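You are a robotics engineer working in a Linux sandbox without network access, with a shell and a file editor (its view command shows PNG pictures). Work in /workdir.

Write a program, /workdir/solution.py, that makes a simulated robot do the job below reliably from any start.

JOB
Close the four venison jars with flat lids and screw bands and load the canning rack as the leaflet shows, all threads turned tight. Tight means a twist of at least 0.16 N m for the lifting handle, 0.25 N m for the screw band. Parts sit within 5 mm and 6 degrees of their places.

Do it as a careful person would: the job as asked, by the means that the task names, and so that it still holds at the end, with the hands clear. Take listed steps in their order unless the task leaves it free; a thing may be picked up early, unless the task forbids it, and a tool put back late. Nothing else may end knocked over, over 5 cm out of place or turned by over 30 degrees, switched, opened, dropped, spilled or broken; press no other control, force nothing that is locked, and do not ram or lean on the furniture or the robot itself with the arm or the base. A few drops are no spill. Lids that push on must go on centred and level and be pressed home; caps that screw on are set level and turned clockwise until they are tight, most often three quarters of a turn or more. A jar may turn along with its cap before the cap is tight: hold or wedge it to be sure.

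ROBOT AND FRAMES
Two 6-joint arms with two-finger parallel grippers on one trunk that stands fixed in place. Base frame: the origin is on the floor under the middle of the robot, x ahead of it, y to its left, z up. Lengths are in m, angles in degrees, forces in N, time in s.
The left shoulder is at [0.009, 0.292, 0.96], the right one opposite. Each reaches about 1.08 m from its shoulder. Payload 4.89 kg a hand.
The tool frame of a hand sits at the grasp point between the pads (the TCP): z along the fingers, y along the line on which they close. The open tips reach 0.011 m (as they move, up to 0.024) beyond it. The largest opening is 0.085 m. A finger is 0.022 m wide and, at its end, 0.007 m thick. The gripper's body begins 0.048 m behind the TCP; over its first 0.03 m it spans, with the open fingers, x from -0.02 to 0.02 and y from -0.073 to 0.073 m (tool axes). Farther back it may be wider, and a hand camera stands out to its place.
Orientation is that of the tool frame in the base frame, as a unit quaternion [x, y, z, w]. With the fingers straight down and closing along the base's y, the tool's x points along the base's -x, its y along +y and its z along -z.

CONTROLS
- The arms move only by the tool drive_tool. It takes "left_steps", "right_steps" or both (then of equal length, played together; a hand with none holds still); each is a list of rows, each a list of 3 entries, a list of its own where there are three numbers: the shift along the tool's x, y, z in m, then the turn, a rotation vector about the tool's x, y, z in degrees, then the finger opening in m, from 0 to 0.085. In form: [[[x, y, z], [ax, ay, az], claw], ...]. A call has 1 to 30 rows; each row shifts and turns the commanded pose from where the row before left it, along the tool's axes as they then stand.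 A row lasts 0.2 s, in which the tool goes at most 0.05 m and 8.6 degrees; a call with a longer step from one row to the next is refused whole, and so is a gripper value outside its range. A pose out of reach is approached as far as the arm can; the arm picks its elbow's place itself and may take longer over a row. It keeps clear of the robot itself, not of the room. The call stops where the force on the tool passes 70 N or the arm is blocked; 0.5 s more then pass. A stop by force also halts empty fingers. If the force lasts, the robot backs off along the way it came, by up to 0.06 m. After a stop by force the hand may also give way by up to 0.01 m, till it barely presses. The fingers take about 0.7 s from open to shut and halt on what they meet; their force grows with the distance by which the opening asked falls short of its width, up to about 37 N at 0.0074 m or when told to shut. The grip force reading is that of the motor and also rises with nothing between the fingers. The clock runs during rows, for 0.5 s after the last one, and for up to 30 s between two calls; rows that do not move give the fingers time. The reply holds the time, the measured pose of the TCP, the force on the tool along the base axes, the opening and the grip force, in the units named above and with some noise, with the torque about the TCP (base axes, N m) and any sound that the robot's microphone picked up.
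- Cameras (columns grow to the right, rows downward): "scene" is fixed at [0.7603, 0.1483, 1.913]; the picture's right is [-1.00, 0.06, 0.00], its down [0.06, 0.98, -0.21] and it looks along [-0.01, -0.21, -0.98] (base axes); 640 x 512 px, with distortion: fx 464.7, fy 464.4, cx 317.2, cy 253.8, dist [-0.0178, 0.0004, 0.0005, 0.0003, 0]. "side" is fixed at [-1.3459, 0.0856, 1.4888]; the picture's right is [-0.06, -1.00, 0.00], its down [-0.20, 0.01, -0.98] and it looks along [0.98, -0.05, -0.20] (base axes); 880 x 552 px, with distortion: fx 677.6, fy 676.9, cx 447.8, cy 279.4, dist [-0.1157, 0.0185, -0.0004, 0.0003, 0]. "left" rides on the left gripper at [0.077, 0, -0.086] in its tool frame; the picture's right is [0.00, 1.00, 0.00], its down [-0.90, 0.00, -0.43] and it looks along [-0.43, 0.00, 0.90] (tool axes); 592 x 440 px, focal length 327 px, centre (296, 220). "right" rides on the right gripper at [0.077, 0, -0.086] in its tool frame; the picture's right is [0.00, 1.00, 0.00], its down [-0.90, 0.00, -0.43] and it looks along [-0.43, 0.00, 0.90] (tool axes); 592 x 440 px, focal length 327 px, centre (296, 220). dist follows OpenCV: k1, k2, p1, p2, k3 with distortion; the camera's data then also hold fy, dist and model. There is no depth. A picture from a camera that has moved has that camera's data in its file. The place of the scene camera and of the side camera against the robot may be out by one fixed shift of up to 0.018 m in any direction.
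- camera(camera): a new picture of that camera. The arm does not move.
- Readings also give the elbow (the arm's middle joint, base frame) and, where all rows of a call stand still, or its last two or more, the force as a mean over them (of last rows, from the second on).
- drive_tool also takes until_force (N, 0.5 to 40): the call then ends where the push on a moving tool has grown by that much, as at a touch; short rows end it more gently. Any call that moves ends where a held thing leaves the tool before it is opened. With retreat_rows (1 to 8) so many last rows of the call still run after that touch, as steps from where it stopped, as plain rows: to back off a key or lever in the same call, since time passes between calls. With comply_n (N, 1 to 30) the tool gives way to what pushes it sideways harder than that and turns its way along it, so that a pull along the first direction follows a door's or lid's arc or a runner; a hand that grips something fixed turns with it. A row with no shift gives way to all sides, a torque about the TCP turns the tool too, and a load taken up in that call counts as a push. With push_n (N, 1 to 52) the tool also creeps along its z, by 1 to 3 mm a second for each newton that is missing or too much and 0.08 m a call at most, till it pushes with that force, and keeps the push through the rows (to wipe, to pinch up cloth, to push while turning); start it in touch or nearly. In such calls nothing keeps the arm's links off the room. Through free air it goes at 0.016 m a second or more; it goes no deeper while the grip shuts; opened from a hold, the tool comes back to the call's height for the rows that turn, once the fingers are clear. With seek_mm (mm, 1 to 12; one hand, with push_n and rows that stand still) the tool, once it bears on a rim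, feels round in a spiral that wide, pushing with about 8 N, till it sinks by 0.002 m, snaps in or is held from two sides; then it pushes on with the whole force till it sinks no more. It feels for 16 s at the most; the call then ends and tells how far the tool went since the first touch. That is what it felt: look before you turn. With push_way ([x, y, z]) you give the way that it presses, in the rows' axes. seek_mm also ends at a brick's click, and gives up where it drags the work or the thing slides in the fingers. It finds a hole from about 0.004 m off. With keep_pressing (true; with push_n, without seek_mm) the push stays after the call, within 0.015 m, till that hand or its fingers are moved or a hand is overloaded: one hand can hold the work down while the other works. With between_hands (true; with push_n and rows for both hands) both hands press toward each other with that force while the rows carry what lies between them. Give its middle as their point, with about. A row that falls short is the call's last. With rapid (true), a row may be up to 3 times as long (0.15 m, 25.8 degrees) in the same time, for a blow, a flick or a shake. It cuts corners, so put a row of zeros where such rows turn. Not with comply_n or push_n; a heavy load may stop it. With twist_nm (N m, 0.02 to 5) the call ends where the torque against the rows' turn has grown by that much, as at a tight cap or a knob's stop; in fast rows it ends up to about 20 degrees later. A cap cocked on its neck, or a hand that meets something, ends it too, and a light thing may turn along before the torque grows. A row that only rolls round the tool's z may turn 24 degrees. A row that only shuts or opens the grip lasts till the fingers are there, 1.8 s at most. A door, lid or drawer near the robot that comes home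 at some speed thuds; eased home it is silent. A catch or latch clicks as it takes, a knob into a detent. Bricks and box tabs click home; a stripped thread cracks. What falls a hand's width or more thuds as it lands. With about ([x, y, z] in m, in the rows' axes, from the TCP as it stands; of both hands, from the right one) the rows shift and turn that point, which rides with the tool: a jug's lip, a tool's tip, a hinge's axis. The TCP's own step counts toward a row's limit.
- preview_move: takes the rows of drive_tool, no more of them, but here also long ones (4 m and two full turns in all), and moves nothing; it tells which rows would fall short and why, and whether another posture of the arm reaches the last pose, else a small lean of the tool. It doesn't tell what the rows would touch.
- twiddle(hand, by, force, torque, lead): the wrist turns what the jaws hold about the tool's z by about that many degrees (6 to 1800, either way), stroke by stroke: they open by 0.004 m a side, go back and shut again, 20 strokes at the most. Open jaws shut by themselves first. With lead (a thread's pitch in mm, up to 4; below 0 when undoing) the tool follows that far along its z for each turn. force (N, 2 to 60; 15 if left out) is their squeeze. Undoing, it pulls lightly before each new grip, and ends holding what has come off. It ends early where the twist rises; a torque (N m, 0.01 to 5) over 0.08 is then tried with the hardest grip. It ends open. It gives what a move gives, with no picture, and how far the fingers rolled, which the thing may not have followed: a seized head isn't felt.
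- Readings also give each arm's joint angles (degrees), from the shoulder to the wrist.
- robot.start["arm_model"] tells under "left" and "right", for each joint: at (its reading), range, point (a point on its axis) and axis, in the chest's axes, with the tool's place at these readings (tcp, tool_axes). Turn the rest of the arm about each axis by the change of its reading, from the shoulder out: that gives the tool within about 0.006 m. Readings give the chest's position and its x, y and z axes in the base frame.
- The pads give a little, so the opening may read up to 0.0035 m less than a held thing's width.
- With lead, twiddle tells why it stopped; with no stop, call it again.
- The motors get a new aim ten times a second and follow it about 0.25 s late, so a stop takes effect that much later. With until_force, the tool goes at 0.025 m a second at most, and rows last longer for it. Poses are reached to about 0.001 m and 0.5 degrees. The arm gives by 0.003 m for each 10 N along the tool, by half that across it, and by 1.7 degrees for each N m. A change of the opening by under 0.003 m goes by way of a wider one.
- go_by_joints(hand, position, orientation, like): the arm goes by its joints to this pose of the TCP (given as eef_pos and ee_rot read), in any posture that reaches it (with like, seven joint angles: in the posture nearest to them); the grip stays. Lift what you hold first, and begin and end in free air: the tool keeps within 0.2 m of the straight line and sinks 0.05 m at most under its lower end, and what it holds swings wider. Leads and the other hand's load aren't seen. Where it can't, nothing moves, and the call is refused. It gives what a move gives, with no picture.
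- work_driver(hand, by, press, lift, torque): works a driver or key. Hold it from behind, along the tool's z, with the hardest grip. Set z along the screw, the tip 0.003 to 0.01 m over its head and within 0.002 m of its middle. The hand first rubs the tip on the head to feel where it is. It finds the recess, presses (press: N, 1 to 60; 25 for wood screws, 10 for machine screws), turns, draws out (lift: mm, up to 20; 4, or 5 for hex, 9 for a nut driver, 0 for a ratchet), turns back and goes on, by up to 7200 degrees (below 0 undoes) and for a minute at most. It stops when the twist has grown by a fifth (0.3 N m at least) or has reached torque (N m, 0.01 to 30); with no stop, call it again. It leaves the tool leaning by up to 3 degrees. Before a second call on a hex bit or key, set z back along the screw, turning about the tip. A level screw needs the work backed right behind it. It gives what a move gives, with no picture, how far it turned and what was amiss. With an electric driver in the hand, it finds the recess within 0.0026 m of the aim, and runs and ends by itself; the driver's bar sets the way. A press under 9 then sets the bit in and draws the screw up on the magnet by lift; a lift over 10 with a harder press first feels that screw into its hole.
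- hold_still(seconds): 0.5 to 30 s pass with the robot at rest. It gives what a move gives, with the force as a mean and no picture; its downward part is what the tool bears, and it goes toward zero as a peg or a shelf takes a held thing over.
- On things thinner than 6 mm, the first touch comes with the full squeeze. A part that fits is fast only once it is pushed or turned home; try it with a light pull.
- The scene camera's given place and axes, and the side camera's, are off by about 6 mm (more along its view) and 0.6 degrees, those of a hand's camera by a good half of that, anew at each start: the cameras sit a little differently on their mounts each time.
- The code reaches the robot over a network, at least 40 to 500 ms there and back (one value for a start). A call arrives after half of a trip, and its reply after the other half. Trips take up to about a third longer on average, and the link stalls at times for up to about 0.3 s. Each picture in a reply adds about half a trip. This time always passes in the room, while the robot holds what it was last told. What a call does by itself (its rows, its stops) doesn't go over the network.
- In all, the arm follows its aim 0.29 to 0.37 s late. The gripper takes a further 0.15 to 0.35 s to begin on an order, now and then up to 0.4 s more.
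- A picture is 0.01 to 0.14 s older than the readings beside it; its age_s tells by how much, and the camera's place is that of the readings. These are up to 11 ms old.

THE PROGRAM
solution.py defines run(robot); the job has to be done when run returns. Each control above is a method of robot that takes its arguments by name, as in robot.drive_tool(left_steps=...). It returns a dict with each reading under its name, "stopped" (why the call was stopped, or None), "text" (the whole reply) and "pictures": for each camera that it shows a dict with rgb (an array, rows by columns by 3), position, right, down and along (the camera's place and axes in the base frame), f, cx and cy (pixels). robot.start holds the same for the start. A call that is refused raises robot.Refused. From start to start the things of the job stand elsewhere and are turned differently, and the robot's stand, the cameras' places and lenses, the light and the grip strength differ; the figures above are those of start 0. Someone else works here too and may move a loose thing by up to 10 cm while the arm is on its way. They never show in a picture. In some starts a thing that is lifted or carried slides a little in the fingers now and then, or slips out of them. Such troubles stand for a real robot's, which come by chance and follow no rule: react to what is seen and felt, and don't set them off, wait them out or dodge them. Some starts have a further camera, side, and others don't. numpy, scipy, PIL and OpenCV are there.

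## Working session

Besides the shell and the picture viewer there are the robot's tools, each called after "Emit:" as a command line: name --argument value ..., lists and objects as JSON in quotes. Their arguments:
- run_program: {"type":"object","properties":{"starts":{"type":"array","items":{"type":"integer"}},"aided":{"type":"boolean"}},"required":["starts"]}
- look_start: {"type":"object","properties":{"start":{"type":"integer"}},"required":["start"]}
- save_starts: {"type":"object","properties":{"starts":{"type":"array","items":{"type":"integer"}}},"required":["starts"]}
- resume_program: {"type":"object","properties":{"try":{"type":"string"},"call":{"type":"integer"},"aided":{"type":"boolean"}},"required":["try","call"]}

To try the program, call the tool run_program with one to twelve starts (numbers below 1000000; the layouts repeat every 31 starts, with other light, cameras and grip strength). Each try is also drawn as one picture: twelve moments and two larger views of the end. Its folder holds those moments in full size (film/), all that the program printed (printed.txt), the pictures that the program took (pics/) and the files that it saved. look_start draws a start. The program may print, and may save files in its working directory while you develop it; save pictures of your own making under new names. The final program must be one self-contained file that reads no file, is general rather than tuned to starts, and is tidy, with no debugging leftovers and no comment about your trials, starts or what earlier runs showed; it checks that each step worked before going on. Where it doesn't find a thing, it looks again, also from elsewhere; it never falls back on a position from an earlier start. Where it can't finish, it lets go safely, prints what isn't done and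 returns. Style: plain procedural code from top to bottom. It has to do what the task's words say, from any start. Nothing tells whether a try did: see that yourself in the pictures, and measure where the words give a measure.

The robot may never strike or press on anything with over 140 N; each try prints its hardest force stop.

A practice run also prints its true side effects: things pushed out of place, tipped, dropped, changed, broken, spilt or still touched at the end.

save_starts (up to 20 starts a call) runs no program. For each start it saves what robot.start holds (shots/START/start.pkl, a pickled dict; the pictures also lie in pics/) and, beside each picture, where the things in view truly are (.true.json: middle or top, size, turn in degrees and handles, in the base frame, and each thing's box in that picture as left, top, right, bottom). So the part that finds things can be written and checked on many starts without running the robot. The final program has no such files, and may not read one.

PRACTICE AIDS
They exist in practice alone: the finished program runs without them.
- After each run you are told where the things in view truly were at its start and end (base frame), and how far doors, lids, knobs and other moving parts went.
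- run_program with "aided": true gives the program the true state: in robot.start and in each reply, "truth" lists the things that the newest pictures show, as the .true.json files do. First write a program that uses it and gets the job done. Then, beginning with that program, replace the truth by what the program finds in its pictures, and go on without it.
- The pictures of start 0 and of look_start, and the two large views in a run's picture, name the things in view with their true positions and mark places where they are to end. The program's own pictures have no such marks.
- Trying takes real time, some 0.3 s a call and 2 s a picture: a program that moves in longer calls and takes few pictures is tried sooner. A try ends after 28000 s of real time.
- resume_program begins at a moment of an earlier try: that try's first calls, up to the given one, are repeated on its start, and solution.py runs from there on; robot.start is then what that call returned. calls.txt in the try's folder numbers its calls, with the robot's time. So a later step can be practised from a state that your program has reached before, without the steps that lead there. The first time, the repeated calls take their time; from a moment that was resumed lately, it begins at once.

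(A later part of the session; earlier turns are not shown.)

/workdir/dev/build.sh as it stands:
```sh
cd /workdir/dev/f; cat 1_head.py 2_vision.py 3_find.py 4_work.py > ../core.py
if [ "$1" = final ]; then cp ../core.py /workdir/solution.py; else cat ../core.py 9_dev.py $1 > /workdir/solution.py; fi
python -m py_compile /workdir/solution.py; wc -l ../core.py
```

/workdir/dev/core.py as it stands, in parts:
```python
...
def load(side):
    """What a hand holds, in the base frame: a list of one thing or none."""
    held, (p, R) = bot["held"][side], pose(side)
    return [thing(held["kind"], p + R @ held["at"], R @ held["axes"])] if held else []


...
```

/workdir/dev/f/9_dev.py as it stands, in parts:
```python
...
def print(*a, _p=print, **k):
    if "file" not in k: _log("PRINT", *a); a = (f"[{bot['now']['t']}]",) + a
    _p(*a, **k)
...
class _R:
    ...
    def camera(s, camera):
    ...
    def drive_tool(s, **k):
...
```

```bash
cd /workdir; sed -n 830,1247p solution.py
```

```text
    return best


def load(side):
    """What a hand holds, in the base frame: a list of one thing or none."""
    held, (p, R) = bot["held"][side], pose(side)
    return [thing(held["kind"], p + R @ held["at"], R @ held["axes"])] if held else []


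def check_load(side, view):
    """Measures how the held thing sits in the fingers, where it may have slid."""
    (part,), (p, R) = load(side), pose(side)
    leeway = [0.004, 0.001, 0.004, 1, 4, 1]
    starts = [thing(part["kind"], part["at"] + R @ [x, 0, z], part["axes"])
              for x in np.linspace(-0.015, 0.015, 7) for z in np.linspace(-0.01, 0.02, 7)]
    slid = clearest(fit(start, [view], leeway, R) for start in starts)
    part = clearest(measure(start, [view], leeway, R) for start in (part, slid))
    if not sure(part):
        raise Trouble(f"the {part['kind']} does not sit right in the fingers")
    bot["held"][side].update(at=(part["at"] - p) @ R, axes=R.T @ part["axes"])


def pick(side, part):
    """Takes a thing, looking at it once more from close by and again before the fingers shut."""
    kind = part["kind"]
    bot["last seen"] = bot["picked"][kind] = part["at"]
    worth, grasp = best_grasp(side, part)
    forget(part)
    if worth < -0.04:
        raise Trouble(f"the hand cannot get at the {kind}")
    _, p, R, bot["claw"][side], size = grasp
    bot["tried"].append((part, part["axes"] @ R))
    for back in (0.07, 0.0):
        axes = part["axes"] @ R
        goal = part["at"] + part["axes"] @ p
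        if back:
            travel(side, goal - back * axes[:, 2], axes)
        else:
            move(side, goal - 0.045 * axes[:, 2], axes, step=0.005, until_force=8)
            settle(side, goal - 0.045 * axes[:, 2], axes)
            if not touch(side, 0.045 * axes[:, 2], 6, 0.004):
                settle(side, goal, axes)
        part = spot_again(look(side), part)
        if part is None:
            raise Trouble(f"the {kind} is no longer where it was")
    off = (part["at"] + part["axes"] @ p - pose(side)[0]) @ axes
    if np.abs(off).max() > 0.006:
        raise Trouble(f"the {kind} is not between the fingers")
    grip(side, SHUT)
    if abs(width(side) - size) > 0.004:
        raise Trouble(f"the fingers did not close on the {kind}")
    bot["tried"].pop()
    here, axes = pose(side)
    at = (part["at"] - here) @ axes * [1, 0, 1]
    bot["held"][side] = {"kind": kind, "at": at, "axes": axes.T @ part["axes"], "claw": grasp[3], "from": (here, axes)}
    move(side, here + 0.012 * UP)
    move(side, here + 0.012 * UP - 0.05 * axes[:, 2])
    rise(side)


def release(side):
    """Opens the fingers and draws them back; gives the thing that they held."""
    parts, claw = load(side), bot["held"][side]["claw"] if bot["held"][side] else max(width(side) + 0.012, 0.03)
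    bot["held"][side] = None
    grip(side, min(claw, OPEN))
    p, R = pose(side)
    move(side, p - 0.05 * R[:, 2], R)
    return parts


def put_down(side, p, R):
    """Lowers the load till it rests, about where the hand has this pose, and lets go."""
    travel(side, np.r_[p[:2], safe_height(side)], R)
    touch(side, (p[2] - 0.02 - pose(side)[0][2]) * UP, 4, 0.004)
    bot["last seen"] = release(side)[0]["at"]


def carrying_pose(side, at, R):
    """The hand's pose near attitude R at which its load stands upright with its middle at this point."""
    held = bot["held"][side]
    R = turned(swing(R @ held["axes"][:, 2], UP)) @ R
    return at - R @ held["at"], R


def insert(side, at, R, depth, pitch):
    """Lowers the load by depth to its seat, trying again beside where it bears on the rim; tells whether it sank."""
    travel(side, *carrying_pose(side, at + (depth + 0.022) * UP, R))
    for radius, count in ((0, 1), (1, 6), (2, 12)):
        for angle in np.arange(count) * 360 / count:
            check_load(side, look(side))
            p, R = carrying_pose(side, at + radius * pitch * heading(angle), R)
            settle(side, p + (depth + 0.005) * UP, R)
            touch(side, -(depth + 0.010) * UP, 3, min(depth / 3, 0.002))
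            if pose(side)[0][2] - p[2] < max(depth / 2, 0.0045):
                return True
            move(side, np.r_[pose(side)[0][:2], p[2] + depth + 0.006])
    return False


def free_places():
    """Points of the counter: between the places where the jars stood, and between these and the rack."""
    return [(a + b) / 2 for a in bot["ground"] for b in bot["ground"] + [bot["rack"]["at"]]]


def take_lying(side, part):
    """Takes a lying thing so that the hand can turn it upright; tells whether it could.

    Where the hand has no room for that, it only moves the thing to a free place.
    """
    direct = best_grasp(side, part)[1]
    pick(side, part)
    if direct[0] == 0:
        return True
    held, options = bot["held"][side], []
    for place in free_places():
        for yaw in range(0, 360, 30):
            there = thing(part["kind"], above(place, SOLID[part["kind"]][1][0]), lying(yaw))
            R = there["axes"] @ held["axes"].T
            p = there["at"] - R @ held["at"]
            hand = p + hand_boxes(held["claw"]).reshape(-1, 3) @ R.T
            space = room(np.concatenate([body(there), hand]), obstacles())
            if reachable(side, p, R) and space > 0.005:
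                options.append((min(space, 0.04) + 3 * best_grasp(side, there)[0], p, R))
    if not options:
        raise Trouble(f"there is no free place for the {part['kind']}")
    put_down(side, *max(options, key=lambda option: option[0])[1:])
    survey(bot["last seen"])
    return False


def stand_up(side):
    """Turns the held jar upright and sets it on a free place."""
    options = []
    for place in free_places():
        for yaw in range(0, 360, 30):
            there = thing("jar", above(place, 0.046))
            p, R = carrying_pose(side, there["at"], attitude(yaw, 45, yaw))
            hand = p + hand_boxes(0.078).reshape(-1, 3) @ R.T
            if reachable(side, p, R):
                space = room(np.concatenate([body(there), hand, hand - 0.05 * R[:, 2]]), obstacles())
                options.append((min(space, 0.04) - 0.02 * apart(place, pose(side)[0]), p, R))
    _, p, R = max(options, key=lambda option: option[0])
    travel(side, np.r_[p[:2], safe_height(side)], R)
    check_load(side, look(side))
    put_down(side, *carrying_pose(side, above(load(side)[0]["at"], 0.046), R))
    survey(bot["last seen"])


def turn_over(lid):
    """Lays an upturned lid on a free place; the other hand then stands it on its edge, leaning past upright."""
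    pick("right", lid)
    lean = np.linalg.norm(swing(-UP, pose("right")[1][:, 2]))
    place = max(free_places(), key=lambda place: min(room(above(place, 0.01)[None], obstacles()), 0.09)
                - 0.1 * apart(place, bot["shoulder"]["right"]))
    toward = arm_heading("right", place) - 30
    put_down("right", *carrying_pose("right", above(place, 0.003), attitude(toward + 180, lean, toward)))
    survey(bot["last seen"])
    pick("left", find("upturned lid"))
    p, R = bot["held"]["left"]["from"]
    put_down("left", p + 0.01 * UP, attitude(azimuth(R[:, 2]), 47, azimuth(R[:, 2])))
    survey(bot["last seen"])


# ---------------------------------------------------------------- the steps

def load_jar(hole):
    side = "left"
    for _ in range(5):
        jar = find("jar")
        if upright(jar):
            break
        if take_lying(side, jar):
            stand_up(side)
    else:
        raise Trouble("a jar does not stay upright")
    pick(side, jar)
    check_rack(side)
    if not insert(side, seat("jar", hole)["at"], pose(side)[1], 0.024, 0.0025):
        raise Trouble("the jar does not go into its hole")
    bot["last seen"] = release(side)[0]["at"]
    rise(side)
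    if not spot_again(look(side), seat("jar", hole), 0.004):
        raise Trouble("the jar does not stand in its hole")


def cover(part, under, hole):
    """Sets a lid on a jar, or a band on a lid. If what is under it is amiss, that step is to be done again."""
    side, kind = "right", part["kind"]
    pick(side, part)
    lean = swing(-UP, bot["held"][side]["from"][1][:, 2])
    toward = arm_heading(side, bot["rack"]["at"]) - 30
    R = attitude(toward + 180, np.linalg.norm(lean), toward)
    for again in (False, True):
        if again:
            check_rack(side)
        travel(side, *carrying_pose(side, above(seat(kind, hole)["at"] - 0.06 * heading(toward), 0.14), R))
        view = look(side)
        check_load(side, view)
        target = spot_again(masked(view, map(body, load(side))), seat(under, hole), 0.008)
        if target:
            break
    else:
        bot["stage"][hole] -= 1
        raise Trouble(f"there is no {under} to put the {kind} on")
    bot["holes"][hole] = (target["at"] - bot["rack"]["at"]) @ bot["rack"]["axes"] * [1, 1, 0]
    at = seat(kind, hole)["at"]
    move(side, *carrying_pose(side, above(at, 0.14), R))
    if not insert(side, at, R, 0.003 if kind == "lid" else 0.008, 0.0012):
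        bot["stage"][hole] -= 1
        raise Trouble(f"the {kind} does not go onto the {under}")
    bot["last seen"] = release(side)[0]["at"]
    part = spot_again(look(side), seat(kind, hole), 0.008) or look_for(side, seat(kind, hole), 0.008)
    if apart(part["at"], at) > 0.0035:
        raise Trouble(f"the {kind} is not centred on its jar")


def lay_lid(hole):
    for _ in range(4):
        lid = find("lid")
        if lid["kind"] == "lid":
            break
        turn_over(lid)
    else:
        raise Trouble("a lid does not stay right side up")
    cover(lid, "jar", hole)


def screw_band(hole):
    """Sets a band on its jar and runs it down with the fingertips pressed on its top."""
    side = "right"
    cover(find("band"), "lid", hole)
    bot["claw"][side] = 0.044
    seated = above(seat("band", hole)["at"], 0.102 + tip_reach(0.044))
    R = attitude(arm_heading(side, seated) + 160)
    for stroke in range(5):
        travel(side, seated + 0.02 * UP, R)
        settle(side, seated + 0.015 * UP, R)
        if not touch(side, -0.02 * UP, 4):
            raise Trouble("the fingers find no band to turn")
        roll(side, 200 if stroke else 300, 10, push_n=18, twist_nm=0.25)
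        if stroke and pose(side)[0][2] < seated[2] + 0.0005:
            rise(side)
            return
    raise Trouble("the band does not run down")


def tighten_band(hole):
    """Presses the palm on a band, which also holds the jar on the rack, and turns it tight."""
    side = "right"
    bot["claw"][side] = OPEN
    band = look_for(side, thing("band", above(seat("band", hole)["at"], BAND_HOME)), 0.008)
    ahead = arm_heading(side, band["at"])
    yaw = ahead + 90 + wrap(rack_yaw() - ahead, 90)
    for stroke in range(5):
        travel(side, above(band["at"], 0.125), attitude(yaw + 6))
        settle(side, above(band["at"], 0.12), attitude(yaw + 6))
        if not touch(side, -0.075 * UP, 6, 0.004) or pose(side)[0][2] > bot["counter"] + 0.058:
            raise Trouble("the palm does not get onto the band")
        drive(side, [row(side)] * 10, push_n=52, keep_pressing=True)
        drive(side, [row(side, (0, 0, 0.001))] * 3)
        tight = "torque grew" in (roll(side, 12, 1, twist_nm=0.35 if stroke else 0.9) or "")
        move(side, pose(side)[0] + 0.006 * UP)
        move(side, above(band["at"], 0.125), attitude(yaw))
        if tight and stroke:
            rise(side)
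            return
    raise Trouble("the band does not come tight")


def set_handle():
    """Turns the handle upright and stands its socket on the rack's stud."""
    side = "left"
    check_rack(side)
    for _ in range(4):
        if take_lying(side, find("handle")):
            break
    else:
        raise Trouble("the handle lies where the hand cannot turn it upright")
    options = []
    for yaw in rack_yaw() + np.array([45, 135, -45, -135]):
        p, R = carrying_pose(side, above(bot["rack"]["at"], SEAT["handle"]), attitude(yaw, 45, yaw))
        space = room(p + hand_boxes(0.068).reshape(-1, 3) @ R.T, bot["loose"])
        options.append((reachable(side, p, R) + min(space, 0.05) - 1e-5 * abs(wrap(yaw - arm_heading(side, p))), R))
    R = max(options, key=lambda option: option[0])[1]
    travel(side, np.r_[pose(side)[0][:2], safe_height(side)], R)
    check_load(side, look(side))
    if not insert(side, above(bot["rack"]["at"], SEAT["handle"]), R, 0.010, 0.0014):
        raise Trouble("the handle does not go onto the stud")
    (handle,) = release(side)
    bot["last seen"] = handle["at"]
    bot["handle"] = spot_again(look(side), handle, 0.004)
    if not bot["handle"]:
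        raise Trouble("the handle does not stand on the stud")


def screw_handle():
    """Screws the handle down by half turns, then tightens it in small steps."""
    side = "left"
    bot["claw"][side] = 0.075
    top = above(bot["rack"]["at"], 0.164)
    ahead = arm_heading(side, top) + 75
    travel(side, np.r_[pose(side)[0][:2], top[2] + 0.045], pose(side)[1])
    move(side, top + 0.045 * UP, attitude(ahead))
    view = look(side)
    guesses = [thing("handle", above(top, SEAT["handle"]), turned(yaw * UP)) for yaw in range(0, 180, 6)]
    handle = clearest(fit(guess, [view], [0.002, 0.002, 0.003, 0, 0, 5]) for guess in guesses)
    if handle["colour"] < 0.7:
        bot["handle"] = None
        raise Trouble("the handle does not stand on the stud")
    R = attitude(ahead + wrap(azimuth(handle["axes"][:, 0]) - ahead, 180))
    move(side, top + 0.045 * UP, R)
    for stroke in range(12):
        move(side, top, R, step=0.005 if stroke == 0 else 0.03)
        settle(side, top, R)
        grip(side, SHUT)
        if abs(width(side) - 0.018) > 0.004:
            raise Trouble("the fingers did not close on the handle")
        if roll(side, 180, 7.5, push_n=8, twist_nm=0.13):
            break
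        top = (top + pose(side)[0]) / 2 - 0.0003 * UP
        grip(side, 0.075)
        roll(side, -180, 22)
    for _ in range(15):
        roll(side, 3, 1, push_n=18)
        if twist(side) > 0.3:
            grip(side, 0.06)
            move(side, pose(side)[0] + 0.06 * UP)
            return
    raise Trouble("the handle does not come tight")


def take_stock():
    """Finds the rack and all that lies round it, and from these the side on which the wall stands."""
    for side in SIDES:
        park(side)
    find_rack()
    rack = bot["rack"]
    bot["last seen"] = rack["at"]
    for spot in spots_round_rack(0.25, 210):
        survey(spot)
    for kind in ("jar", "lid", "band"):
        find(kind)
    closures = np.array([part["at"] for part in bot["loose"] if part["kind"] in ("lid", "band")])
    way = heading(azimuth(closures.mean(0) - rack["at"]))
    bot["wall"] = way, (closures @ way).max()
    bot["ground"] = [part["at"] for part in bot["loose"] if part["kind"] == "jar"]
    bot["holes"].sort(key=lambda hole: -apart(rack["at"] + rack["axes"] @ hole, bot["shoulder"]["left"]))


def recover(side):
    """Frees a hand after a trouble: puts its load back where it came from, draws away and looks what lies there."""
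    for attempt in range(3):
        try:
            if attempt:
                move(side, pose(side)[0] + 0.04 * unit(home(side) - pose(side)[0]))
            if bot["held"][side]:
                put_down(side, *bot["held"][side]["from"])
            elif pose(side)[0][2] < safe_height(side) + 0.03:
                release(side)
            rise(side)
            grip(side, OPEN)
            survey(bot["last seen"])
            return
        except Trouble as trouble:
            print(f"While freeing the {side} hand: {trouble}.")


def next_step():
    """The first step of the leaflet that is not done: its name, function and hole."""
    stage = min(bot["stage"])
    if stage < 4:
        return (("loading a jar", load_jar), ("laying a lid", lay_lid), ("screwing a band on", screw_band),
                ("tightening a band", tighten_band))[stage] + (bot["stage"].index(stage),)
    return "fitting the handle", None, None


def follow_leaflet():
    """Does step after step, and a failed one again; gives the name of the step at which it gave up, if any."""
    while True:
        name, step, hole = next_step()
        if bot["patience"] <= 0:
            return name
        try:
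            if step:
                step(hole)
                bot["stage"][hole] += 1
            elif not bot["handle"]:
                set_handle()
            else:
                screw_handle()
                return None
        except Trouble as trouble:
            print(f"While {name}: {trouble}.")
            bot["patience"] -= 1
            recover(bot["busy"])


def run(robot):
    start = robot.start
    chest = np.array(start["chest position"])
    bot.update(robot=robot, now=start, counter=WORKTOP, casts={}, loose=[], picked={}, tried=[], handle=None,
               patience=20, holes=[0.065 * heading(90 * k) for k in range(4)], stage=[0] * 4,
               claw={side: OPEN for side in SIDES}, held={side: None for side in SIDES},
               mount={side: np.zeros(6) for side in SIDES},
               shoulder={side: chest + start["arm_model"][side]["point"][0] for side in SIDES})
    undone = "loading a jar"
    try:
        take_stock()
        undone = follow_leaflet()
    except Trouble as trouble:
        print(f"While looking round: {trouble}.")
    for side in SIDES:
        try:
            move(side, pose(side)[0] + 0.03 * UP)
            park(side)
        except Trouble as trouble:
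            print(f"While drawing the {side} hand away: {trouble}.")
    print(f"Not done: {undone} and what follows it." if undone else "Done.")
```

```bash
cd /workdir; ls runs/039_start102; cat runs/039_start102/printed.txt; sed -n '660,700p;812,832p' runs/039_start102/calls.txt | cut -c1-260; cat dev/f/9_dev.py; cat dev/mkr.py; cat dev/g/ins.py
```

```text
calls.txt
film
film.png
pics
printed.txt
solution.py
While fitting the handle: the handle does not go onto the stud.
Done.
660 1370.2 s camera
661 1373.0 s drive_tool
662 1374.9 s drive_tool
663 1376.0 s drive_tool
664 1376.2 s camera
665 1378.8 s drive_tool
666 1380.5 s drive_tool
667 1381.7 s drive_tool
668 1381.8 s camera
669 1385.2 s drive_tool
670 1386.4 s drive_tool
671 1387.6 s drive_tool
672 1388.7 s drive_tool
673 1390.4 s drive_tool
674 1391.5 s drive_tool
675 1391.7 s camera
676 1394.3 s drive_tool
677 1395.5 s drive_tool
678 1396.7 s drive_tool
679 1397.8 s drive_tool
680 1399.7 s drive_tool
681 1400.8 s drive_tool
682 1401.0 s camera
683 1404.2 s drive_tool
684 1405.4 s drive_tool
685 1406.6 s drive_tool
686 1407.8 s drive_tool
687 1409.6 s drive_tool
688 1410.7 s drive_tool
689 1410.8 s camera
690 1414.0 s drive_tool
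691 1415.9 s drive_tool
692 1417.0 s drive_tool
693 1417.1 s camera
694 1420.5 s drive_tool
695 1421.7 s drive_tool
696 1422.8 s drive_tool
697 1424.0 s drive_tool
698 1425.6 s drive_tool
699 1426.8 s drive_tool
700 1426.9 s camera
812 1667.1 s drive_tool
813 1668.3 s drive_tool
814 1669.5 s drive_tool
815 1671.2 s drive_tool
816 1676.8 s drive_tool
817 1679.2 s drive_tool
818 1681.8 s drive_tool
819 1683.0 s drive_tool
820 1684.1 s drive_tool
821 1685.3 s drive_tool
822 1686.5 s drive_tool
823 1688.3 s drive_tool
824 1693.6 s drive_tool
825 1695.0 s drive_tool
826 1696.4 s drive_tool
827 1697.8 s drive_tool
828 1699.2 s drive_tool
829 1700.6 s drive_tool
830 1701.9 s drive_tool
831 1703.9 s drive_tool
832 1705.5 s drive_tool


# ---- development hooks
import pickle as _pk, time as _tm, functools as _ft, sys as _sys
np.set_printoptions(precision=4, suppress=True, linewidth=200)
_D = {"n": 0, "t0": _tm.time(), "truth": [], "f": open("log.txt", "w")}
def _log(*a):
    print(f"[{bot['now']['t']} {_tm.time()-_D['t0']:.0f}]", *a, file=_D["f"], flush=True)
def print(*a, _p=print, **k):
    if "file" not in k: _log("PRINT", *a); a = (f"[{bot['now']['t']}]",) + a
    _p(*a, **k)
def _err(p):
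    c = [t for t in _D["truth"] if t["name"].endswith(p["kind"].split()[-1])]
    if not c: return ""
    t = min(c, key=lambda t: np.linalg.norm(t["centre"] - p["at"]))
    return f" err {((p['at']-t['centre'])*1000).round(1)} ttilt {t['tilt']}"
def _fmt(p):
    if not p: return "None"
    return f"{p['kind']} {p['at']} az {azimuth(-p['axes'][:,2]):.0f} tilt {np.degrees(np.arccos(np.clip(p['axes'][2,2],-1,1))):.1f} e {p.get('edges',0):.2f} c {p.get('colour',0):.2f}" + _err(p)
def _fault(k): return k
class _R:
    def __init__(s, r): s.r = r; s.Refused = r.Refused; s.start = r.start
    def camera(s, camera):
        r = s.r.camera(camera=camera); _D["n"] += 1; _D["truth"] = r.get("truth") or []
        pic = dict(r["pictures"][camera]); rgb = pic.pop("rgb")
        tag = _sys._getframe(2).f_code.co_name
        if tag == "peer": tag = _sys._getframe(3).f_code.co_name
        name = f"v{_D['n']:03d}_{camera}_{tag.replace('_','')}"
        cv2.imwrite(name + ".png", rgb[:, :, ::-1])
        st = {k: v for k, v in bot.items() if k not in ("robot", "now")}
        _pk.dump({"pic": pic, "truth": r.get("truth"), "bot": st, "r": {k: v for k, v in bot["now"].items() if k not in ("pictures", "arm_model")}}, open(name + ".pkl", "wb"))
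        _log("look", name); _D["calls"] = _D.get("calls", 0) + 1
        return r
    def drive_tool(s, **k):
        k = _fault(k)
        r = s.r.drive_tool(**k); h = "left" if "left_steps" in k else "right"; _D["calls"] = _D.get("calls", 0) + 1
        snd = [l for l in r["text"].split("\n") if "sound" in l or "hear" in l or "microphone" in l]
        if snd: _log("SOUND", snd)
        o = {a: b for a, b in k.items() if not a.endswith("steps")}
        if o and _sys._getframe(2).f_code.co_name != "move" or r["stopped"]:
            print(f"[{r['t']}]   #{_D['calls']} {_sys._getframe(2).f_code.co_name}<{_sys._getframe(3).f_code.co_name}", h, o, r[h + "_eef_pos"], "F", r[h + "_wrist_force"], "M", r[h + "_moment"], "w", r[h + "_grip_width"], (r["stopped"] or "")[11:70], file=_D["f"], flush=True)
        return r
def _wrap(name, after):
    f = globals()[name]
    def g(*a, **k):
        r = f(*a, **k); after(r, *a, **k); return r
    globals()[name] = g
_wrap("spot_again", lambda r, v, p, *a: _log("  again", p["kind"], "->", _fmt(r), "" if not r else f"moved {((r['at']-p['at'])*1000).round(1)}"))
_wrap("check_load", lambda r, s, v: _log("  load", _fmt(load(s)[0]), "tool", (bot["held"][s]["at"] * 1000).round(1)))
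_wrap("best_grasp", lambda r, s, p: r[1] and _sys._getframe(2).f_code.co_name == "pick" and _log("  grasp", p["kind"], round(r[0], 4), "gap", round(wall_gap(s, p["at"] + p["axes"] @ r[1][1], p["axes"] @ r[1][2]), 3), "lean", round(np.linalg.norm(swing(-UP, p["axes"] @ r[1][2][:, 2]))), "to", round(azimuth(p["axes"] @ r[1][2][:, 2]))))
_wrap("scan", lambda r, *a: [_log("  scan", _fmt(p)) for p in r])
_wrap("calibrate", lambda r, s: _log("calibrate", r, _fmt(bot["rack"]), bot["mount"][s]))
_wrap("grip", lambda r, s, c: _log("  grip", c, width(s), bot["now"][s + "_gripper_force"]) if c == 0 else 0)
def _st(): _pk.dump({"bot": {k: v for k, v in bot.items() if k not in ("robot", "now")}}, open(f"s{_D['calls']:04d}.pkl", "wb"))
_wrap("next_step", lambda r: _st() or _log(f"STEP #{_D['calls']}", r[0], r[2], bot["stage"], "loose", "".join(sorted(p["kind"][:2] for p in bot["loose"]))))
def _short(r, s, p, *a, **k):
    e = np.linalg.norm(pose(s)[0] - p)
    if e > 0.004: _log("  SHORT", s, _sys._getframe(2).f_code.co_name, _sys._getframe(3).f_code.co_name, ((pose(s)[0] - p) * 1000).round(), "slack", round(slack(s, *pose(s)), 3))
_wrap("move", _short)
_run = run
def run(robot):
    _run(_R(robot))
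"""mkr.py state.pkl experiment.py : dev build + embedded state + experiment(robot)"""
import sys,pickle,base64,subprocess
st=pickle.load(open(sys.argv[1],'rb'))['bot']
subprocess.run(['bash','/workdir/dev/build.sh'])
s=open('/workdir/solution.py').read()
s+=f'''
import base64 as _b
_ST={base64.b64encode(pickle.dumps(st))!r}
def run(robot):
    bot.update(_pk.loads(_b.b64decode(_ST))); bot.update(robot=_R(robot), now=robot.start); _D["calls"]=0
    if "left_eef_pos" not in robot.start: bot["now"]=robot.hold_still(seconds=0.5)
    experiment(robot)
'''+open(sys.argv[2]).read()
open('/workdir/solution.py','w').write(s)
import sys,re,glob
kind=sys.argv[1]
for r in sys.argv[2:]:
  for d in sorted(glob.glob(f'/workdir/runs/{r}*')):
    L=open(d+'/log.txt').read().split('\n'); print('==',d.split('/')[-1]); on=False; out=''
    for l in L:
        if 'STEP' in l:
            if out: print(out)
            on = kind in l.split('loose')[0]; out=''
        if not on: continue
        if ' load ' in l: tool=l.split('tool')[-1]; 
        if 'again' in l and 'err' in l and ('again jar' in l and kind=='lid' or 'again lid' in l and kind=='band on'): out+=' tgt'+re.search(r'err (\[.*?\])',l).group(1)
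        if 'touch<insert' in l:
            p=eval(re.search(r"\} (\[.*?\])",l).group(1))
            if 'tool' not in out: out+=' tool'+tool
            out+=f' {p[2]:.4f}'
        if 'PRINT' in l: out+=' !!'+l.split(':')[-1]
    if out: print(out)
```

```bash
cd /workdir; sed -n '640,660p;796,812p' runs/039_start102/calls.txt | cut -c1-100; ls runs/039_start102/pics | tail -80 | head -70 | tr '\n' ' '
cat > solution.py <<'EOF'
import numpy as np, cv2
from scipy.spatial.transform import Rotation
np.set_printoptions(precision=4, suppress=True, linewidth=200)
def show(robot, tag):
    r = robot.camera(camera="left")
    cv2.imwrite(tag + ".png", r["pictures"]["left"]["rgb"][:, :, ::-1])
    for t in r["truth"]:
        if "handle" in t["name"] or "rack" in t["name"]:
            print(tag, t)
def run(robot):
    r = robot.hold_still(seconds=0.5)
    print(r["text"])
    show(robot, "a")
    R = Rotation.from_quat(r["left_ee_rot"]).as_matrix()
    r = robot.drive_tool(left_steps=[[(np.array([0, 0, -0.02]) @ R / 11).tolist(), [0, 0, 0], 0.0]] * 11, until_force=3)
    print(r["text"])
    show(robot, "b")
EOF
```

```text
640 1343.3 s drive_tool
641 1343.4 s camera
642 1346.7 s drive_tool
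643 1347.9 s drive_tool
644 1349.1 s drive_tool
645 1350.3 s drive_tool
646 1352.1 s drive_tool
647 1353.2 s drive_tool
648 1353.4 s camera
649 1356.4 s drive_tool
650 1357.6 s drive_tool
651 1358.8 s drive_tool
652 1360.9 s drive_tool
653 1362.1 s drive_tool
654 1362.2 s camera
655 1364.8 s drive_tool
656 1366.0 s drive_tool
657 1367.2 s drive_tool
658 1368.9 s drive_tool
659 1370.1 s drive_tool
660 1370.2 s camera
796 1632.9 s drive_tool
797 1634.0 s drive_tool
798 1635.2 s drive_tool
799 1636.4 s drive_tool
800 1637.6 s drive_tool
801 1638.7 s drive_tool
802 1640.5 s drive_tool
803 1646.1 s drive_tool
804 1648.5 s drive_tool
805 1651.1 s drive_tool
806 1652.2 s drive_tool
807 1653.4 s drive_tool
808 1655.4 s drive_tool
809 1661.0 s drive_tool
810 1663.3 s drive_tool
811 1665.9 s drive_tool
812 1667.1 s drive_tool
496_right.json 496_right.png 504_right.json 504_right.png 509_right.json 509_right.png 517_right.json 517_right.png 539_right.json 539_right.png 568_right.json 568_right.png 594_right.json 594_right.png 621_right.json 621_right.png 653_left.json 653_left.png 656_left.json 656_left.png 667_left.json 667_left.png 673_left.json 673_left.png 676_left.json 676_left.png 681_left.json 681_left.png 689_left.json 689_left.png 696_left.json 696_left.png 702_left.json 702_left.png 708_left.json 708_left.png 712_left.json 712_left.png 716_left.json 716_left.png 723_left.json 723_left.png 730_left.json 730_left.png 737_left.json 737_left.png 742_left.json 742_left.png 749_left.json 749_left.png 755_left.json 755_left.png 761_left.json 761_left.png 765_left.json 765_left.png 769_left.json 769_left.png 774_left.json 774_left.png 778_left.json 778_left.png 794_left.json 794_left.png 796_left.json 796_left.png 798_left.json 798_left.png 801_left.json 801_left.png 
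```

Emit:
resume_program --try "039_start102" --call 672 --aided true

```text
start 102: the program ran to its end; ended at 1392 s after 4 calls; force stops 0; side effects: jar handle is still touched; picture: runs/040_start102/film.png
truly, at the start (base frame, m): canning rack middle [0.622, 0.098, 0.938], turned -45.0 degrees; venison jar middle [0.474, 0.164, 0.96], turned -46.0 degrees; flat lid middle [0.898, -0.039, 0.932], turned -46.0 degrees; venison jar middle [0.535, 0.245, 0.96], turned 27.0 degrees; flat lid middle [0.958, -0.1, 0.932], turned -46.0 degrees; venison jar middle [0.477, 0.364, 0.96], turned 95.0 degrees; flat lid middle [0.835, -0.1, 0.932], turned -46.0 degrees; venison jar middle [0.391, 0.249, 0.96], turned -74.0 degrees; flat lid middle [0.895, -0.162, 0.932], turned -46.0 degrees; lifting handle middle [0.681, 0.242, 0.923], turned 43.0 degrees; screw band middle [0.674, -0.092, 0.922], turned -37.0 degrees; screw band middle [0.726, -0.167, 0.922], turned -39.0 degrees; screw band middle [0.798, -0.228, 0.922], turned 99.0 degrees; screw band middle [0.783, -0.003, 0.922], turned -72.0 degrees; steel mixing bowl middle [0.827, 0.332, 0.976], turned -45.0 degrees
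truly, at the end (base frame, m): canning rack middle [0.622, 0.099, 0.938], turned -45.0 degrees; venison jar middle [0.687, 0.099, 0.966], turned -103.0 degrees; flat lid middle [0.622, 0.033, 1.011], turned -91.0 degrees; venison jar middle [0.622, 0.033, 0.966], turned -20.0 degrees; flat lid middle [0.558, 0.101, 1.011], turned -75.0 degrees; venison jar middle [0.558, 0.101, 0.966], turned 31.0 degrees; flat lid middle [0.687, 0.099, 1.011], turned -86.0 degrees; venison jar middle [0.623, 0.165, 0.966], turned -119.0 degrees; flat lid middle [0.623, 0.165, 1.011], turned -79.0 degrees; lifting handle middle [0.624, 0.099, 1.023], turned -136.0 degrees; screw band middle [0.687, 0.099, 1.008], turned -176.0 degrees; screw band middle [0.623, 0.165, 1.008], turned -168.0 degrees; screw band middle [0.558, 0.101, 1.008], turned -22.0 degrees; screw band middle [0.622, 0.033, 1.008], turned 144.0 degrees; steel mixing bowl middle [0.827, 0.332, 0.976], turned -45.0 degrees; ribbed draining board middle [0.896, -0.1, 0.922], turned -46.0 degrees
t: 1389.8
left_eef_pos: [0.6131, 0.1101, 1.0861]
left_ee_rot: [0.361, 0.849, -0.152, 0.355]
left_wrist_force: [-0.5, 0.2, -0.7]
left_mean force: [-0.21, 0.14, -1.01]
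left_moment: [-0.02, 0.04, 0.01]
left_grip_width: 0.0561
left_gripper_force: 37.3
left_joint angles: [6.7, 4.1, 0.0, 114.8, 156.9, 63.1, -30.0]
left_elbow: [0.0944, 0.4059, 1.3829]
right_eef_pos: [0.3602, -0.3393, 1.214]
right_ee_rot: [0.089, 0.996, 0.002, -0.001]
right_wrist_force: [-0.1, 0.8, 0.2]
right_mean force: [0.2, -0.09, 0.07]
right_moment: [0.01, 0.01, -0.03]
right_grip_width: 0.0854
right_gripper_force: 0.2
right_joint angles: [-10.7, -27.1, 0.0, 99.6, 72.5, 89.8, -0.4]
right_elbow: [-0.1272, -0.3781, 1.3399]
chest position: [-0.0001, 0.0002, 0.9601]
chest axes: [[1.0, 0.0, 0.0], [0.0, 1.0, 0.0], [0.0, 0.0, 1.0]]
a {'name': 'canning rack', 'centre': [0.622, 0.099, 0.938], 'size': [0.208, 0.208, 0.049], 'yaw': -45.0, 'tilt': 0, 'foot_top_z': [0.914, 0.963]}
a {'name': 'lifting handle', 'centre': [0.624, 0.099, 1.027], 'size': [0.056, 0.018, 0.12], 'yaw': -136.0, 'tilt': 1, 'foot_top_z': [0.967, 1.088]}
t: 1391.7
left_eef_pos: [0.6138, 0.1103, 1.0818]
left_ee_rot: [0.362, 0.848, -0.151, 0.356]
left_wrist_force: [-0.1, 0.0, 0.7]
left_moment: [0.0, -0.04, 0.03]
left_grip_width: 0.0561
left_gripper_force: 36.8
left_joint angles: [6.6, 4.5, 0.0, 115.2, 157.8, 63.1, -30.1]
left_elbow: [0.0906, 0.4103, 1.3817]
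right_eef_pos: [0.3602, -0.3393, 1.214]
right_ee_rot: [0.089, 0.996, 0.002, -0.001]
right_wrist_force: [0.3, 0.0, 0.4]
right_moment: [-0.02, -0.01, 0.04]
right_grip_width: 0.0854
right_gripper_force: 0.1
right_joint angles: [-10.7, -27.1, 0.0, 99.6, 72.5, 89.8, -0.4]
right_elbow: [-0.1272, -0.3781, 1.3399]
left joints allow a turn about the tool's z of: [140.0, -200.0]
chest position: [-0.0001, 0.0002, 0.9601]
chest axes: [[1.0, 0.0, 0.0], [0.0, 1.0, 0.0], [0.0, 0.0, 1.0]]
stopped in row 5 (left hand): the force on the tool changed by as much as was asked; the commanded pose now lies on the row's line, as far along as the tool got
b {'name': 'canning rack', 'centre': [0.622, 0.099, 0.938], 'size': [0.208, 0.208, 0.049], 'yaw': -45.0, 'tilt': 0, 'foot_top_z': [0.914, 0.963]}
b {'name': 'lifting handle', 'centre': [0.624, 0.099, 1.023], 'size': [0.056, 0.018, 0.12], 'yaw': -136.0, 'tilt': 1, 'foot_top_z': [0.963, 1.083]}
```

```bash
cd /workdir; grep -n camera runs/039_start102/calls.txt | awk -F: '{print $2}' | tail -48 | tr '\n' ';'; echo; sed -n '595,648p' runs/039_start102/calls.txt | tr '\n' ';'; echo; python - <<'EOF'
import json,glob
import numpy as np
from scipy.spatial.transform import Rotation
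EYE = np.array([0.077, 0.0, -0.086])
LENS = np.array([[0, 1, 0], [-0.9026, 0, -0.4305], [-0.4305, 0, 0.9026]]).T
for f in sorted(glob.glob('runs/039_start102/pics/*_left.json'))[-40:]:
    j=json.load(open(f))
    ax=np.array([j['right'],j['down'],j['along']]).T
    R=ax@LENS.T
    print(f.split('/')[-1], np.round(j['position'],4), np.round(np.array(j['position'])-R@EYE,4), np.round(R[:,2],3), np.round(R[:,1],3))
EOF
```

```text
376 812.8 s camera;381 820.9 s camera;402 874.0 s camera;407 882.1 s camera;414 893.7 s camera;419 901.1 s camera;427 912.7 s camera;448 965.8 s camera;455 976.3 s camera;462 988.1 s camera;467 995.2 s camera;475 1006.4 s camera;496 1057.5 s camera;524 1112.8 s camera;549 1163.6 s camera;575 1216.4 s camera;606 1278.2 s camera;609 1290.6 s camera;620 1306.0 s camera;626 1319.0 s camera;629 1326.8 s camera;634 1334.0 s camera;641 1343.4 s camera;648 1353.4 s camera;654 1362.2 s camera;660 1370.2 s camera;664 1376.2 s camera;668 1381.8 s camera;675 1391.7 s camera;682 1401.0 s camera;689 1410.8 s camera;693 1417.1 s camera;700 1426.9 s camera;706 1435.5 s camera;712 1444.2 s camera;716 1450.5 s camera;720 1456.5 s camera;725 1463.2 s camera;729 1469.5 s camera;744 1506.2 s camera;746 1508.0 s camera;748 1530.9 s camera;751 1542.8 s camera;762 1558.3 s camera;768 1571.5 s camera;771 1579.2 s camera;777 1588.8 s camera;780 1595.9 s camera;
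595 1254.4 s drive_tool;596 1258.9 s drive_tool;597 1261.7 s drive_tool;598 1263.1 s drive_tool;599 1264.2 s drive_tool;600 1265.4 s drive_tool;601 1266.6 s drive_tool;602 1268.2 s drive_tool;603 1269.5 s drive_tool;604 1273.9 s drive_tool;605 1278.1 s drive_tool;606 1278.2 s camera;607 1285.7 s drive_tool;608 1290.5 s drive_tool;609 1290.6 s camera;610 1293.3 s drive_tool;611 1294.5 s drive_tool;612 1295.7 s drive_tool;613 1296.8 s drive_tool;614 1298.0 s drive_tool;615 1301.2 s drive_tool;616 1302.4 s drive_tool;617 1303.5 s drive_tool;618 1304.7 s drive_tool;619 1305.9 s drive_tool;620 1306.0 s camera;621 1308.8 s drive_tool;622 1310.0 s drive_tool;623 1311.4 s drive_tool;624 1313.5 s drive_tool;625 1318.9 s drive_tool;626 1319.0 s camera;627 1323.3 s drive_tool;628 1326.7 s drive_tool;629 1326.8 s camera;630 1329.8 s drive_tool;631 1331.0 s drive_tool;632 1332.7 s drive_tool;633 1333.9 s drive_tool;634 1334.0 s camera;635 1336.8 s drive_tool;636 1338.0 s drive_tool;637 1339.1 s drive_tool;638 1340.3 s drive_tool;639 1342.1 s drive_tool;640 1343.3 s drive_tool;641 1343.4 s camera;642 1346.7 s drive_tool;643 1347.9 s drive_tool;644 1349.1 s drive_tool;645 1350.3 s drive_tool;646 1352.1 s drive_tool;647 1353.2 s drive_tool;648 1353.4 s camera;
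154_left.json [0.5938 0.0983 1.2202] [0.6713 0.0979 1.1346] [ 0.006 -0.005 -1.   ] [ 0.     1.    -0.005]
158_left.json [0.5447 0.1657 1.1181] [0.6216 0.1654 1.032 ] [-0.001 -0.003 -1.   ] [ 0.001  1.    -0.002]
167_left.json [0.5417 0.1647 1.1629] [0.6197 0.1648 1.0778] [ 0.012  0.004 -1.   ] [0.003 1.    0.004]
171_left.json [0.4018 0.3495 1.1357] [0.4775 0.3639 1.0497] [ 0.002 -0.005 -1.   ] [-0.193  0.981 -0.006]
180_left.json [0.4018 0.3506 1.0674] [0.4768 0.3655 0.9809] [-0.007  0.001 -1.   ] [-0.192  0.981  0.002]
187_left.json [0.5957 0.0982 1.2165] [0.6729 0.0981 1.1307] [ 0.002  0.001 -1.   ] [0.002 1.    0.001]
190_left.json [0.4787 0.1006 1.1193] [0.555  0.1    1.0327] [-0.008  0.001 -1.   ] [0.008 1.    0.001]
199_left.json [0.4789 0.0997 1.1639] [0.5562 0.0992 1.0782] [ 0.003  0.002 -1.   ] [0.009 1.    0.002]
653_left.json [0.5939 0.0981 1.218 ] [0.6708 0.0981 1.1319] [-0.001  0.006 -1.   ] [0.007 1.    0.006]
656_left.json [0.6027 0.3265 1.0986] [0.6077 0.3215 0.9834] [ 0.483 -0.522 -0.703] [-0.735 -0.678 -0.003]
667_left.json [0.6346 0.2895 1.0521] [0.6393 0.2851 0.9368] [ 0.483 -0.517 -0.707] [-0.734 -0.68  -0.004]
673_left.json [0.5359 0.393  1.1656] [0.6161 0.3102 1.1588] [ 0.489 -0.507 -0.71 ] [ 0.718  0.696 -0.002]
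676_left.json [0.5319 0.1933 1.1083] [0.6113 0.1098 1.1022] [ 0.487 -0.515 -0.705] [ 0.724  0.689 -0.003]
681_left.json [0.5308 0.1933 1.0911] [0.611  0.1104 1.0859] [ 0.496 -0.514 -0.7  ] [ 0.718  0.696 -0.002]
689_left.json [0.5311 0.193  1.0918] [0.6112 0.11   1.0861] [ 0.496 -0.51  -0.703] [0.72  0.694 0.003]
696_left.json [0.5311 0.1948 1.0937] [0.6106 0.1114 1.0871] [ 0.49  -0.507 -0.709] [0.724 0.69  0.007]
702_left.json [0.5288 0.1941 1.0927] [0.6088 0.1111 1.0865] [ 0.49  -0.511 -0.706] [ 0.72   0.694 -0.003]
708_left.json [0.529  0.1944 1.0921] [0.6083 0.1107 1.0867] [ 0.489 -0.518 -0.701] [ 0.726  0.688 -0.002]
712_left.json [0.5292 0.1931 1.093 ] [0.6093 0.1102 1.0866] [ 0.491 -0.509 -0.707] [ 0.719  0.695 -0.001]
716_left.json [0.5322 0.1916 1.0921] [0.6116 0.108  1.0866] [ 0.491 -0.517 -0.702] [0.725 0.689 0.   ]
723_left.json [0.5331 0.1943 1.0923] [0.6131 0.1112 1.0867] [ 0.493 -0.513 -0.703] [ 0.72   0.694 -0.001]
730_left.json [0.5323 0.1956 1.0931] [0.6122 0.1125 1.0871] [ 0.494 -0.509 -0.705] [0.721 0.693 0.005]
737_left.json [0.5302 0.1962 1.0905] [0.6101 0.1131 1.0854] [ 0.494 -0.517 -0.699] [ 0.721  0.693 -0.004]
742_left.json [0.5327 0.1967 1.0932] [0.6119 0.113  1.087 ] [ 0.488 -0.512 -0.706] [0.727 0.687 0.004]
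749_left.json [0.5282 0.1971 1.0917] [0.6081 0.114  1.0863] [ 0.496 -0.512 -0.701] [0.721 0.693 0.004]
755_left.json [0.5263 0.1942 1.0922] [0.6063 0.1111 1.0866] [ 0.496 -0.511 -0.702] [0.721 0.693 0.005]
761_left.json [0.5282 0.1942 1.0921] [0.6081 0.1111 1.0864] [ 0.491 -0.515 -0.703] [ 0.721  0.693 -0.004]
765_left.json [0.5284 0.1926 1.0928] [0.6084 0.1096 1.0869] [ 0.495 -0.509 -0.704] [0.72  0.694 0.004]
769_left.json [0.5279 0.1909 1.0918] [0.6078 0.1078 1.0859] [ 0.494 -0.51  -0.704] [0.721 0.693 0.004]
774_left.json [0.5303 0.1908 1.0928] [0.6103 0.1077 1.0868] [ 0.494 -0.509 -0.705] [0.72  0.694 0.004]
778_left.json [0.5312 0.1911 1.0926] [0.6112 0.1081 1.0866] [ 0.494 -0.509 -0.705] [0.721 0.693 0.004]
794_left.json [0.6751 0.2901 1.2532] [0.6471 0.3073 1.1425] [ 0.369 -0.216 -0.904] [-0.513 -0.858 -0.004]
796_left.json [0.6537 0.2184 1.2517] [0.6274 0.2383 1.1411] [ 0.335 -0.264 -0.905] [-0.613 -0.79   0.004]
798_left.json [0.5951 0.1004 1.2185] [0.6723 0.0984 1.1327] [ 0.003 -0.002 -1.   ] [ 0.023  1.    -0.002]
801_left.json [0.6044 0.3238 1.1016] [0.6088 0.3194 0.9863] [ 0.485 -0.514 -0.708] [-0.728 -0.685 -0.001]
812_left.json [0.6408 0.2887 1.0526] [0.6441 0.2838 0.9373] [ 0.478 -0.517 -0.71 ] [-0.728 -0.685  0.008]
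819_left.json [0.5402 0.391  1.1644] [0.6206 0.3084 1.1586] [ 0.496 -0.509 -0.704] [0.717 0.697 0.   ]
822_left.json [0.53   0.1942 1.1071] [0.6092 0.1104 1.1013] [ 0.485 -0.519 -0.704] [ 0.726  0.687 -0.006]
828_left.json [0.5059 0.2204 1.1124] [0.5858 0.1373 1.1066] [ 0.491 -0.513 -0.704] [ 0.721  0.693 -0.002]
831_left.json [0.5795 0.0347 1.2082] [0.6215 0.0992 1.1221] [ 0.002 -0.002 -1.   ] [-0.84   0.543 -0.002]
```

Emit:
resume_program --try "039_start102" --call 631 --aided true

```text
start 102: the program ran to its end; ended at 1334 s after 4 calls; force stops 0; side effects: jar handle is still touched; picture: runs/041_start102/film.png
truly, at the start (base frame, m): canning rack middle [0.622, 0.098, 0.938], turned -45.0 degrees; venison jar middle [0.474, 0.164, 0.96], turned -46.0 degrees; flat lid middle [0.898, -0.039, 0.932], turned -46.0 degrees; venison jar middle [0.535, 0.245, 0.96], turned 27.0 degrees; flat lid middle [0.958, -0.1, 0.932], turned -46.0 degrees; venison jar middle [0.477, 0.364, 0.96], turned 95.0 degrees; flat lid middle [0.835, -0.1, 0.932], turned -46.0 degrees; venison jar middle [0.391, 0.249, 0.96], turned -74.0 degrees; flat lid middle [0.895, -0.162, 0.932], turned -46.0 degrees; lifting handle middle [0.681, 0.242, 0.923], turned 43.0 degrees; screw band middle [0.674, -0.092, 0.922], turned -37.0 degrees; screw band middle [0.726, -0.167, 0.922], turned -39.0 degrees; screw band middle [0.798, -0.228, 0.922], turned 99.0 degrees; screw band middle [0.783, -0.003, 0.922], turned -72.0 degrees; steel mixing bowl middle [0.827, 0.332, 0.976], turned -45.0 degrees
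truly, at the end (base frame, m): canning rack middle [0.622, 0.099, 0.938], turned -45.0 degrees; venison jar middle [0.687, 0.099, 0.966], turned -103.0 degrees; flat lid middle [0.622, 0.033, 1.011], turned -91.0 degrees; venison jar middle [0.622, 0.033, 0.966], turned -20.0 degrees; flat lid middle [0.558, 0.101, 1.011], turned -75.0 degrees; venison jar middle [0.558, 0.101, 0.966], turned 31.0 degrees; flat lid middle [0.687, 0.099, 1.011], turned -86.0 degrees; venison jar middle [0.623, 0.165, 0.966], turned -119.0 degrees; flat lid middle [0.623, 0.165, 1.011], turned -79.0 degrees; lifting handle middle [0.622, 0.098, 1.022], turned -136.0 degrees; screw band middle [0.687, 0.099, 1.008], turned -176.0 degrees; screw band middle [0.623, 0.165, 1.008], turned -168.0 degrees; screw band middle [0.558, 0.101, 1.008], turned -22.0 degrees; screw band middle [0.622, 0.033, 1.008], turned 144.0 degrees; steel mixing bowl middle [0.827, 0.332, 0.976], turned -45.0 degrees; ribbed draining board middle [0.896, -0.1, 0.922], turned -46.0 degrees
t: 1332.1
left_eef_pos: [0.611, 0.1095, 1.0862]
left_ee_rot: [0.359, 0.849, -0.152, 0.357]
left_wrist_force: [-0.5, 0.2, -0.7]
left_mean force: [-0.21, 0.14, -1.01]
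left_moment: [-0.02, 0.04, 0.01]
left_grip_width: 0.0561
left_gripper_force: 37.3
left_joint angles: [6.7, 3.9, 0.0, 115.2, 157.4, 63.1, -29.6]
left_elbow: [0.0924, 0.4069, 1.3829]
right_eef_pos: [0.3602, -0.3393, 1.214]
right_ee_rot: [0.089, 0.996, 0.002, -0.001]
right_wrist_force: [-0.1, 0.8, 0.2]
right_mean force: [0.2, -0.09, 0.07]
right_moment: [0.01, 0.01, -0.03]
right_grip_width: 0.0854
right_gripper_force: 0.2
right_joint angles: [-10.7, -27.1, 0.0, 99.6, 72.5, 89.8, -0.4]
right_elbow: [-0.1272, -0.3781, 1.3399]
chest position: [-0.0001, 0.0002, 0.9601]
chest axes: [[1.0, 0.0, 0.0], [0.0, 1.0, 0.0], [0.0, 0.0, 1.0]]
a {'name': 'canning rack', 'centre': [0.622, 0.099, 0.938], 'size': [0.208, 0.208, 0.049], 'yaw': -45.0, 'tilt': 0, 'foot_top_z': [0.914, 0.963]}
a {'name': 'lifting handle', 'centre': [0.622, 0.098, 1.028], 'size': [0.056, 0.018, 0.12], 'yaw': -136.0, 'tilt': 1, 'foot_top_z': [0.967, 1.088]}
t: 1334.1
left_eef_pos: [0.6115, 0.1095, 1.0806]
left_ee_rot: [0.36, 0.849, -0.152, 0.356]
left_wrist_force: [-0.6, 0.3, -0.2]
left_moment: [0.05, 0.03, 0.03]
left_grip_width: 0.0561
left_gripper_force: 36.8
left_joint angles: [6.8, 4.4, 0.0, 115.6, 158.2, 63.2, -29.7]
left_elbow: [0.0896, 0.4103, 1.3817]
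right_eef_pos: [0.3602, -0.3393, 1.214]
right_ee_rot: [0.089, 0.996, 0.002, -0.001]
right_wrist_force: [0.3, 0.0, 0.4]
right_moment: [-0.02, -0.01, 0.04]
right_grip_width: 0.0854
right_gripper_force: 0.1
right_joint angles: [-10.7, -27.1, 0.0, 99.6, 72.5, 89.8, -0.4]
right_elbow: [-0.1272, -0.3781, 1.3399]
left joints allow a turn about the tool's z of: [140.0, -200.0]
chest position: [-0.0001, 0.0002, 0.9601]
chest axes: [[1.0, 0.0, 0.0], [0.0, 1.0, 0.0], [0.0, 0.0, 1.0]]
stopped in row 6 (left hand): the force on the tool changed by as much as was asked; the commanded pose now lies on the row's line, as far along as the tool got
b {'name': 'canning rack', 'centre': [0.622, 0.099, 0.938], 'size': [0.208, 0.208, 0.049], 'yaw': -45.0, 'tilt': 0, 'foot_top_z': [0.914, 0.963]}
b {'name': 'lifting handle', 'centre': [0.622, 0.098, 1.022], 'size': [0.056, 0.018, 0.12], 'yaw': -136.0, 'tilt': 1, 'foot_top_z': [0.962, 1.082]}
```

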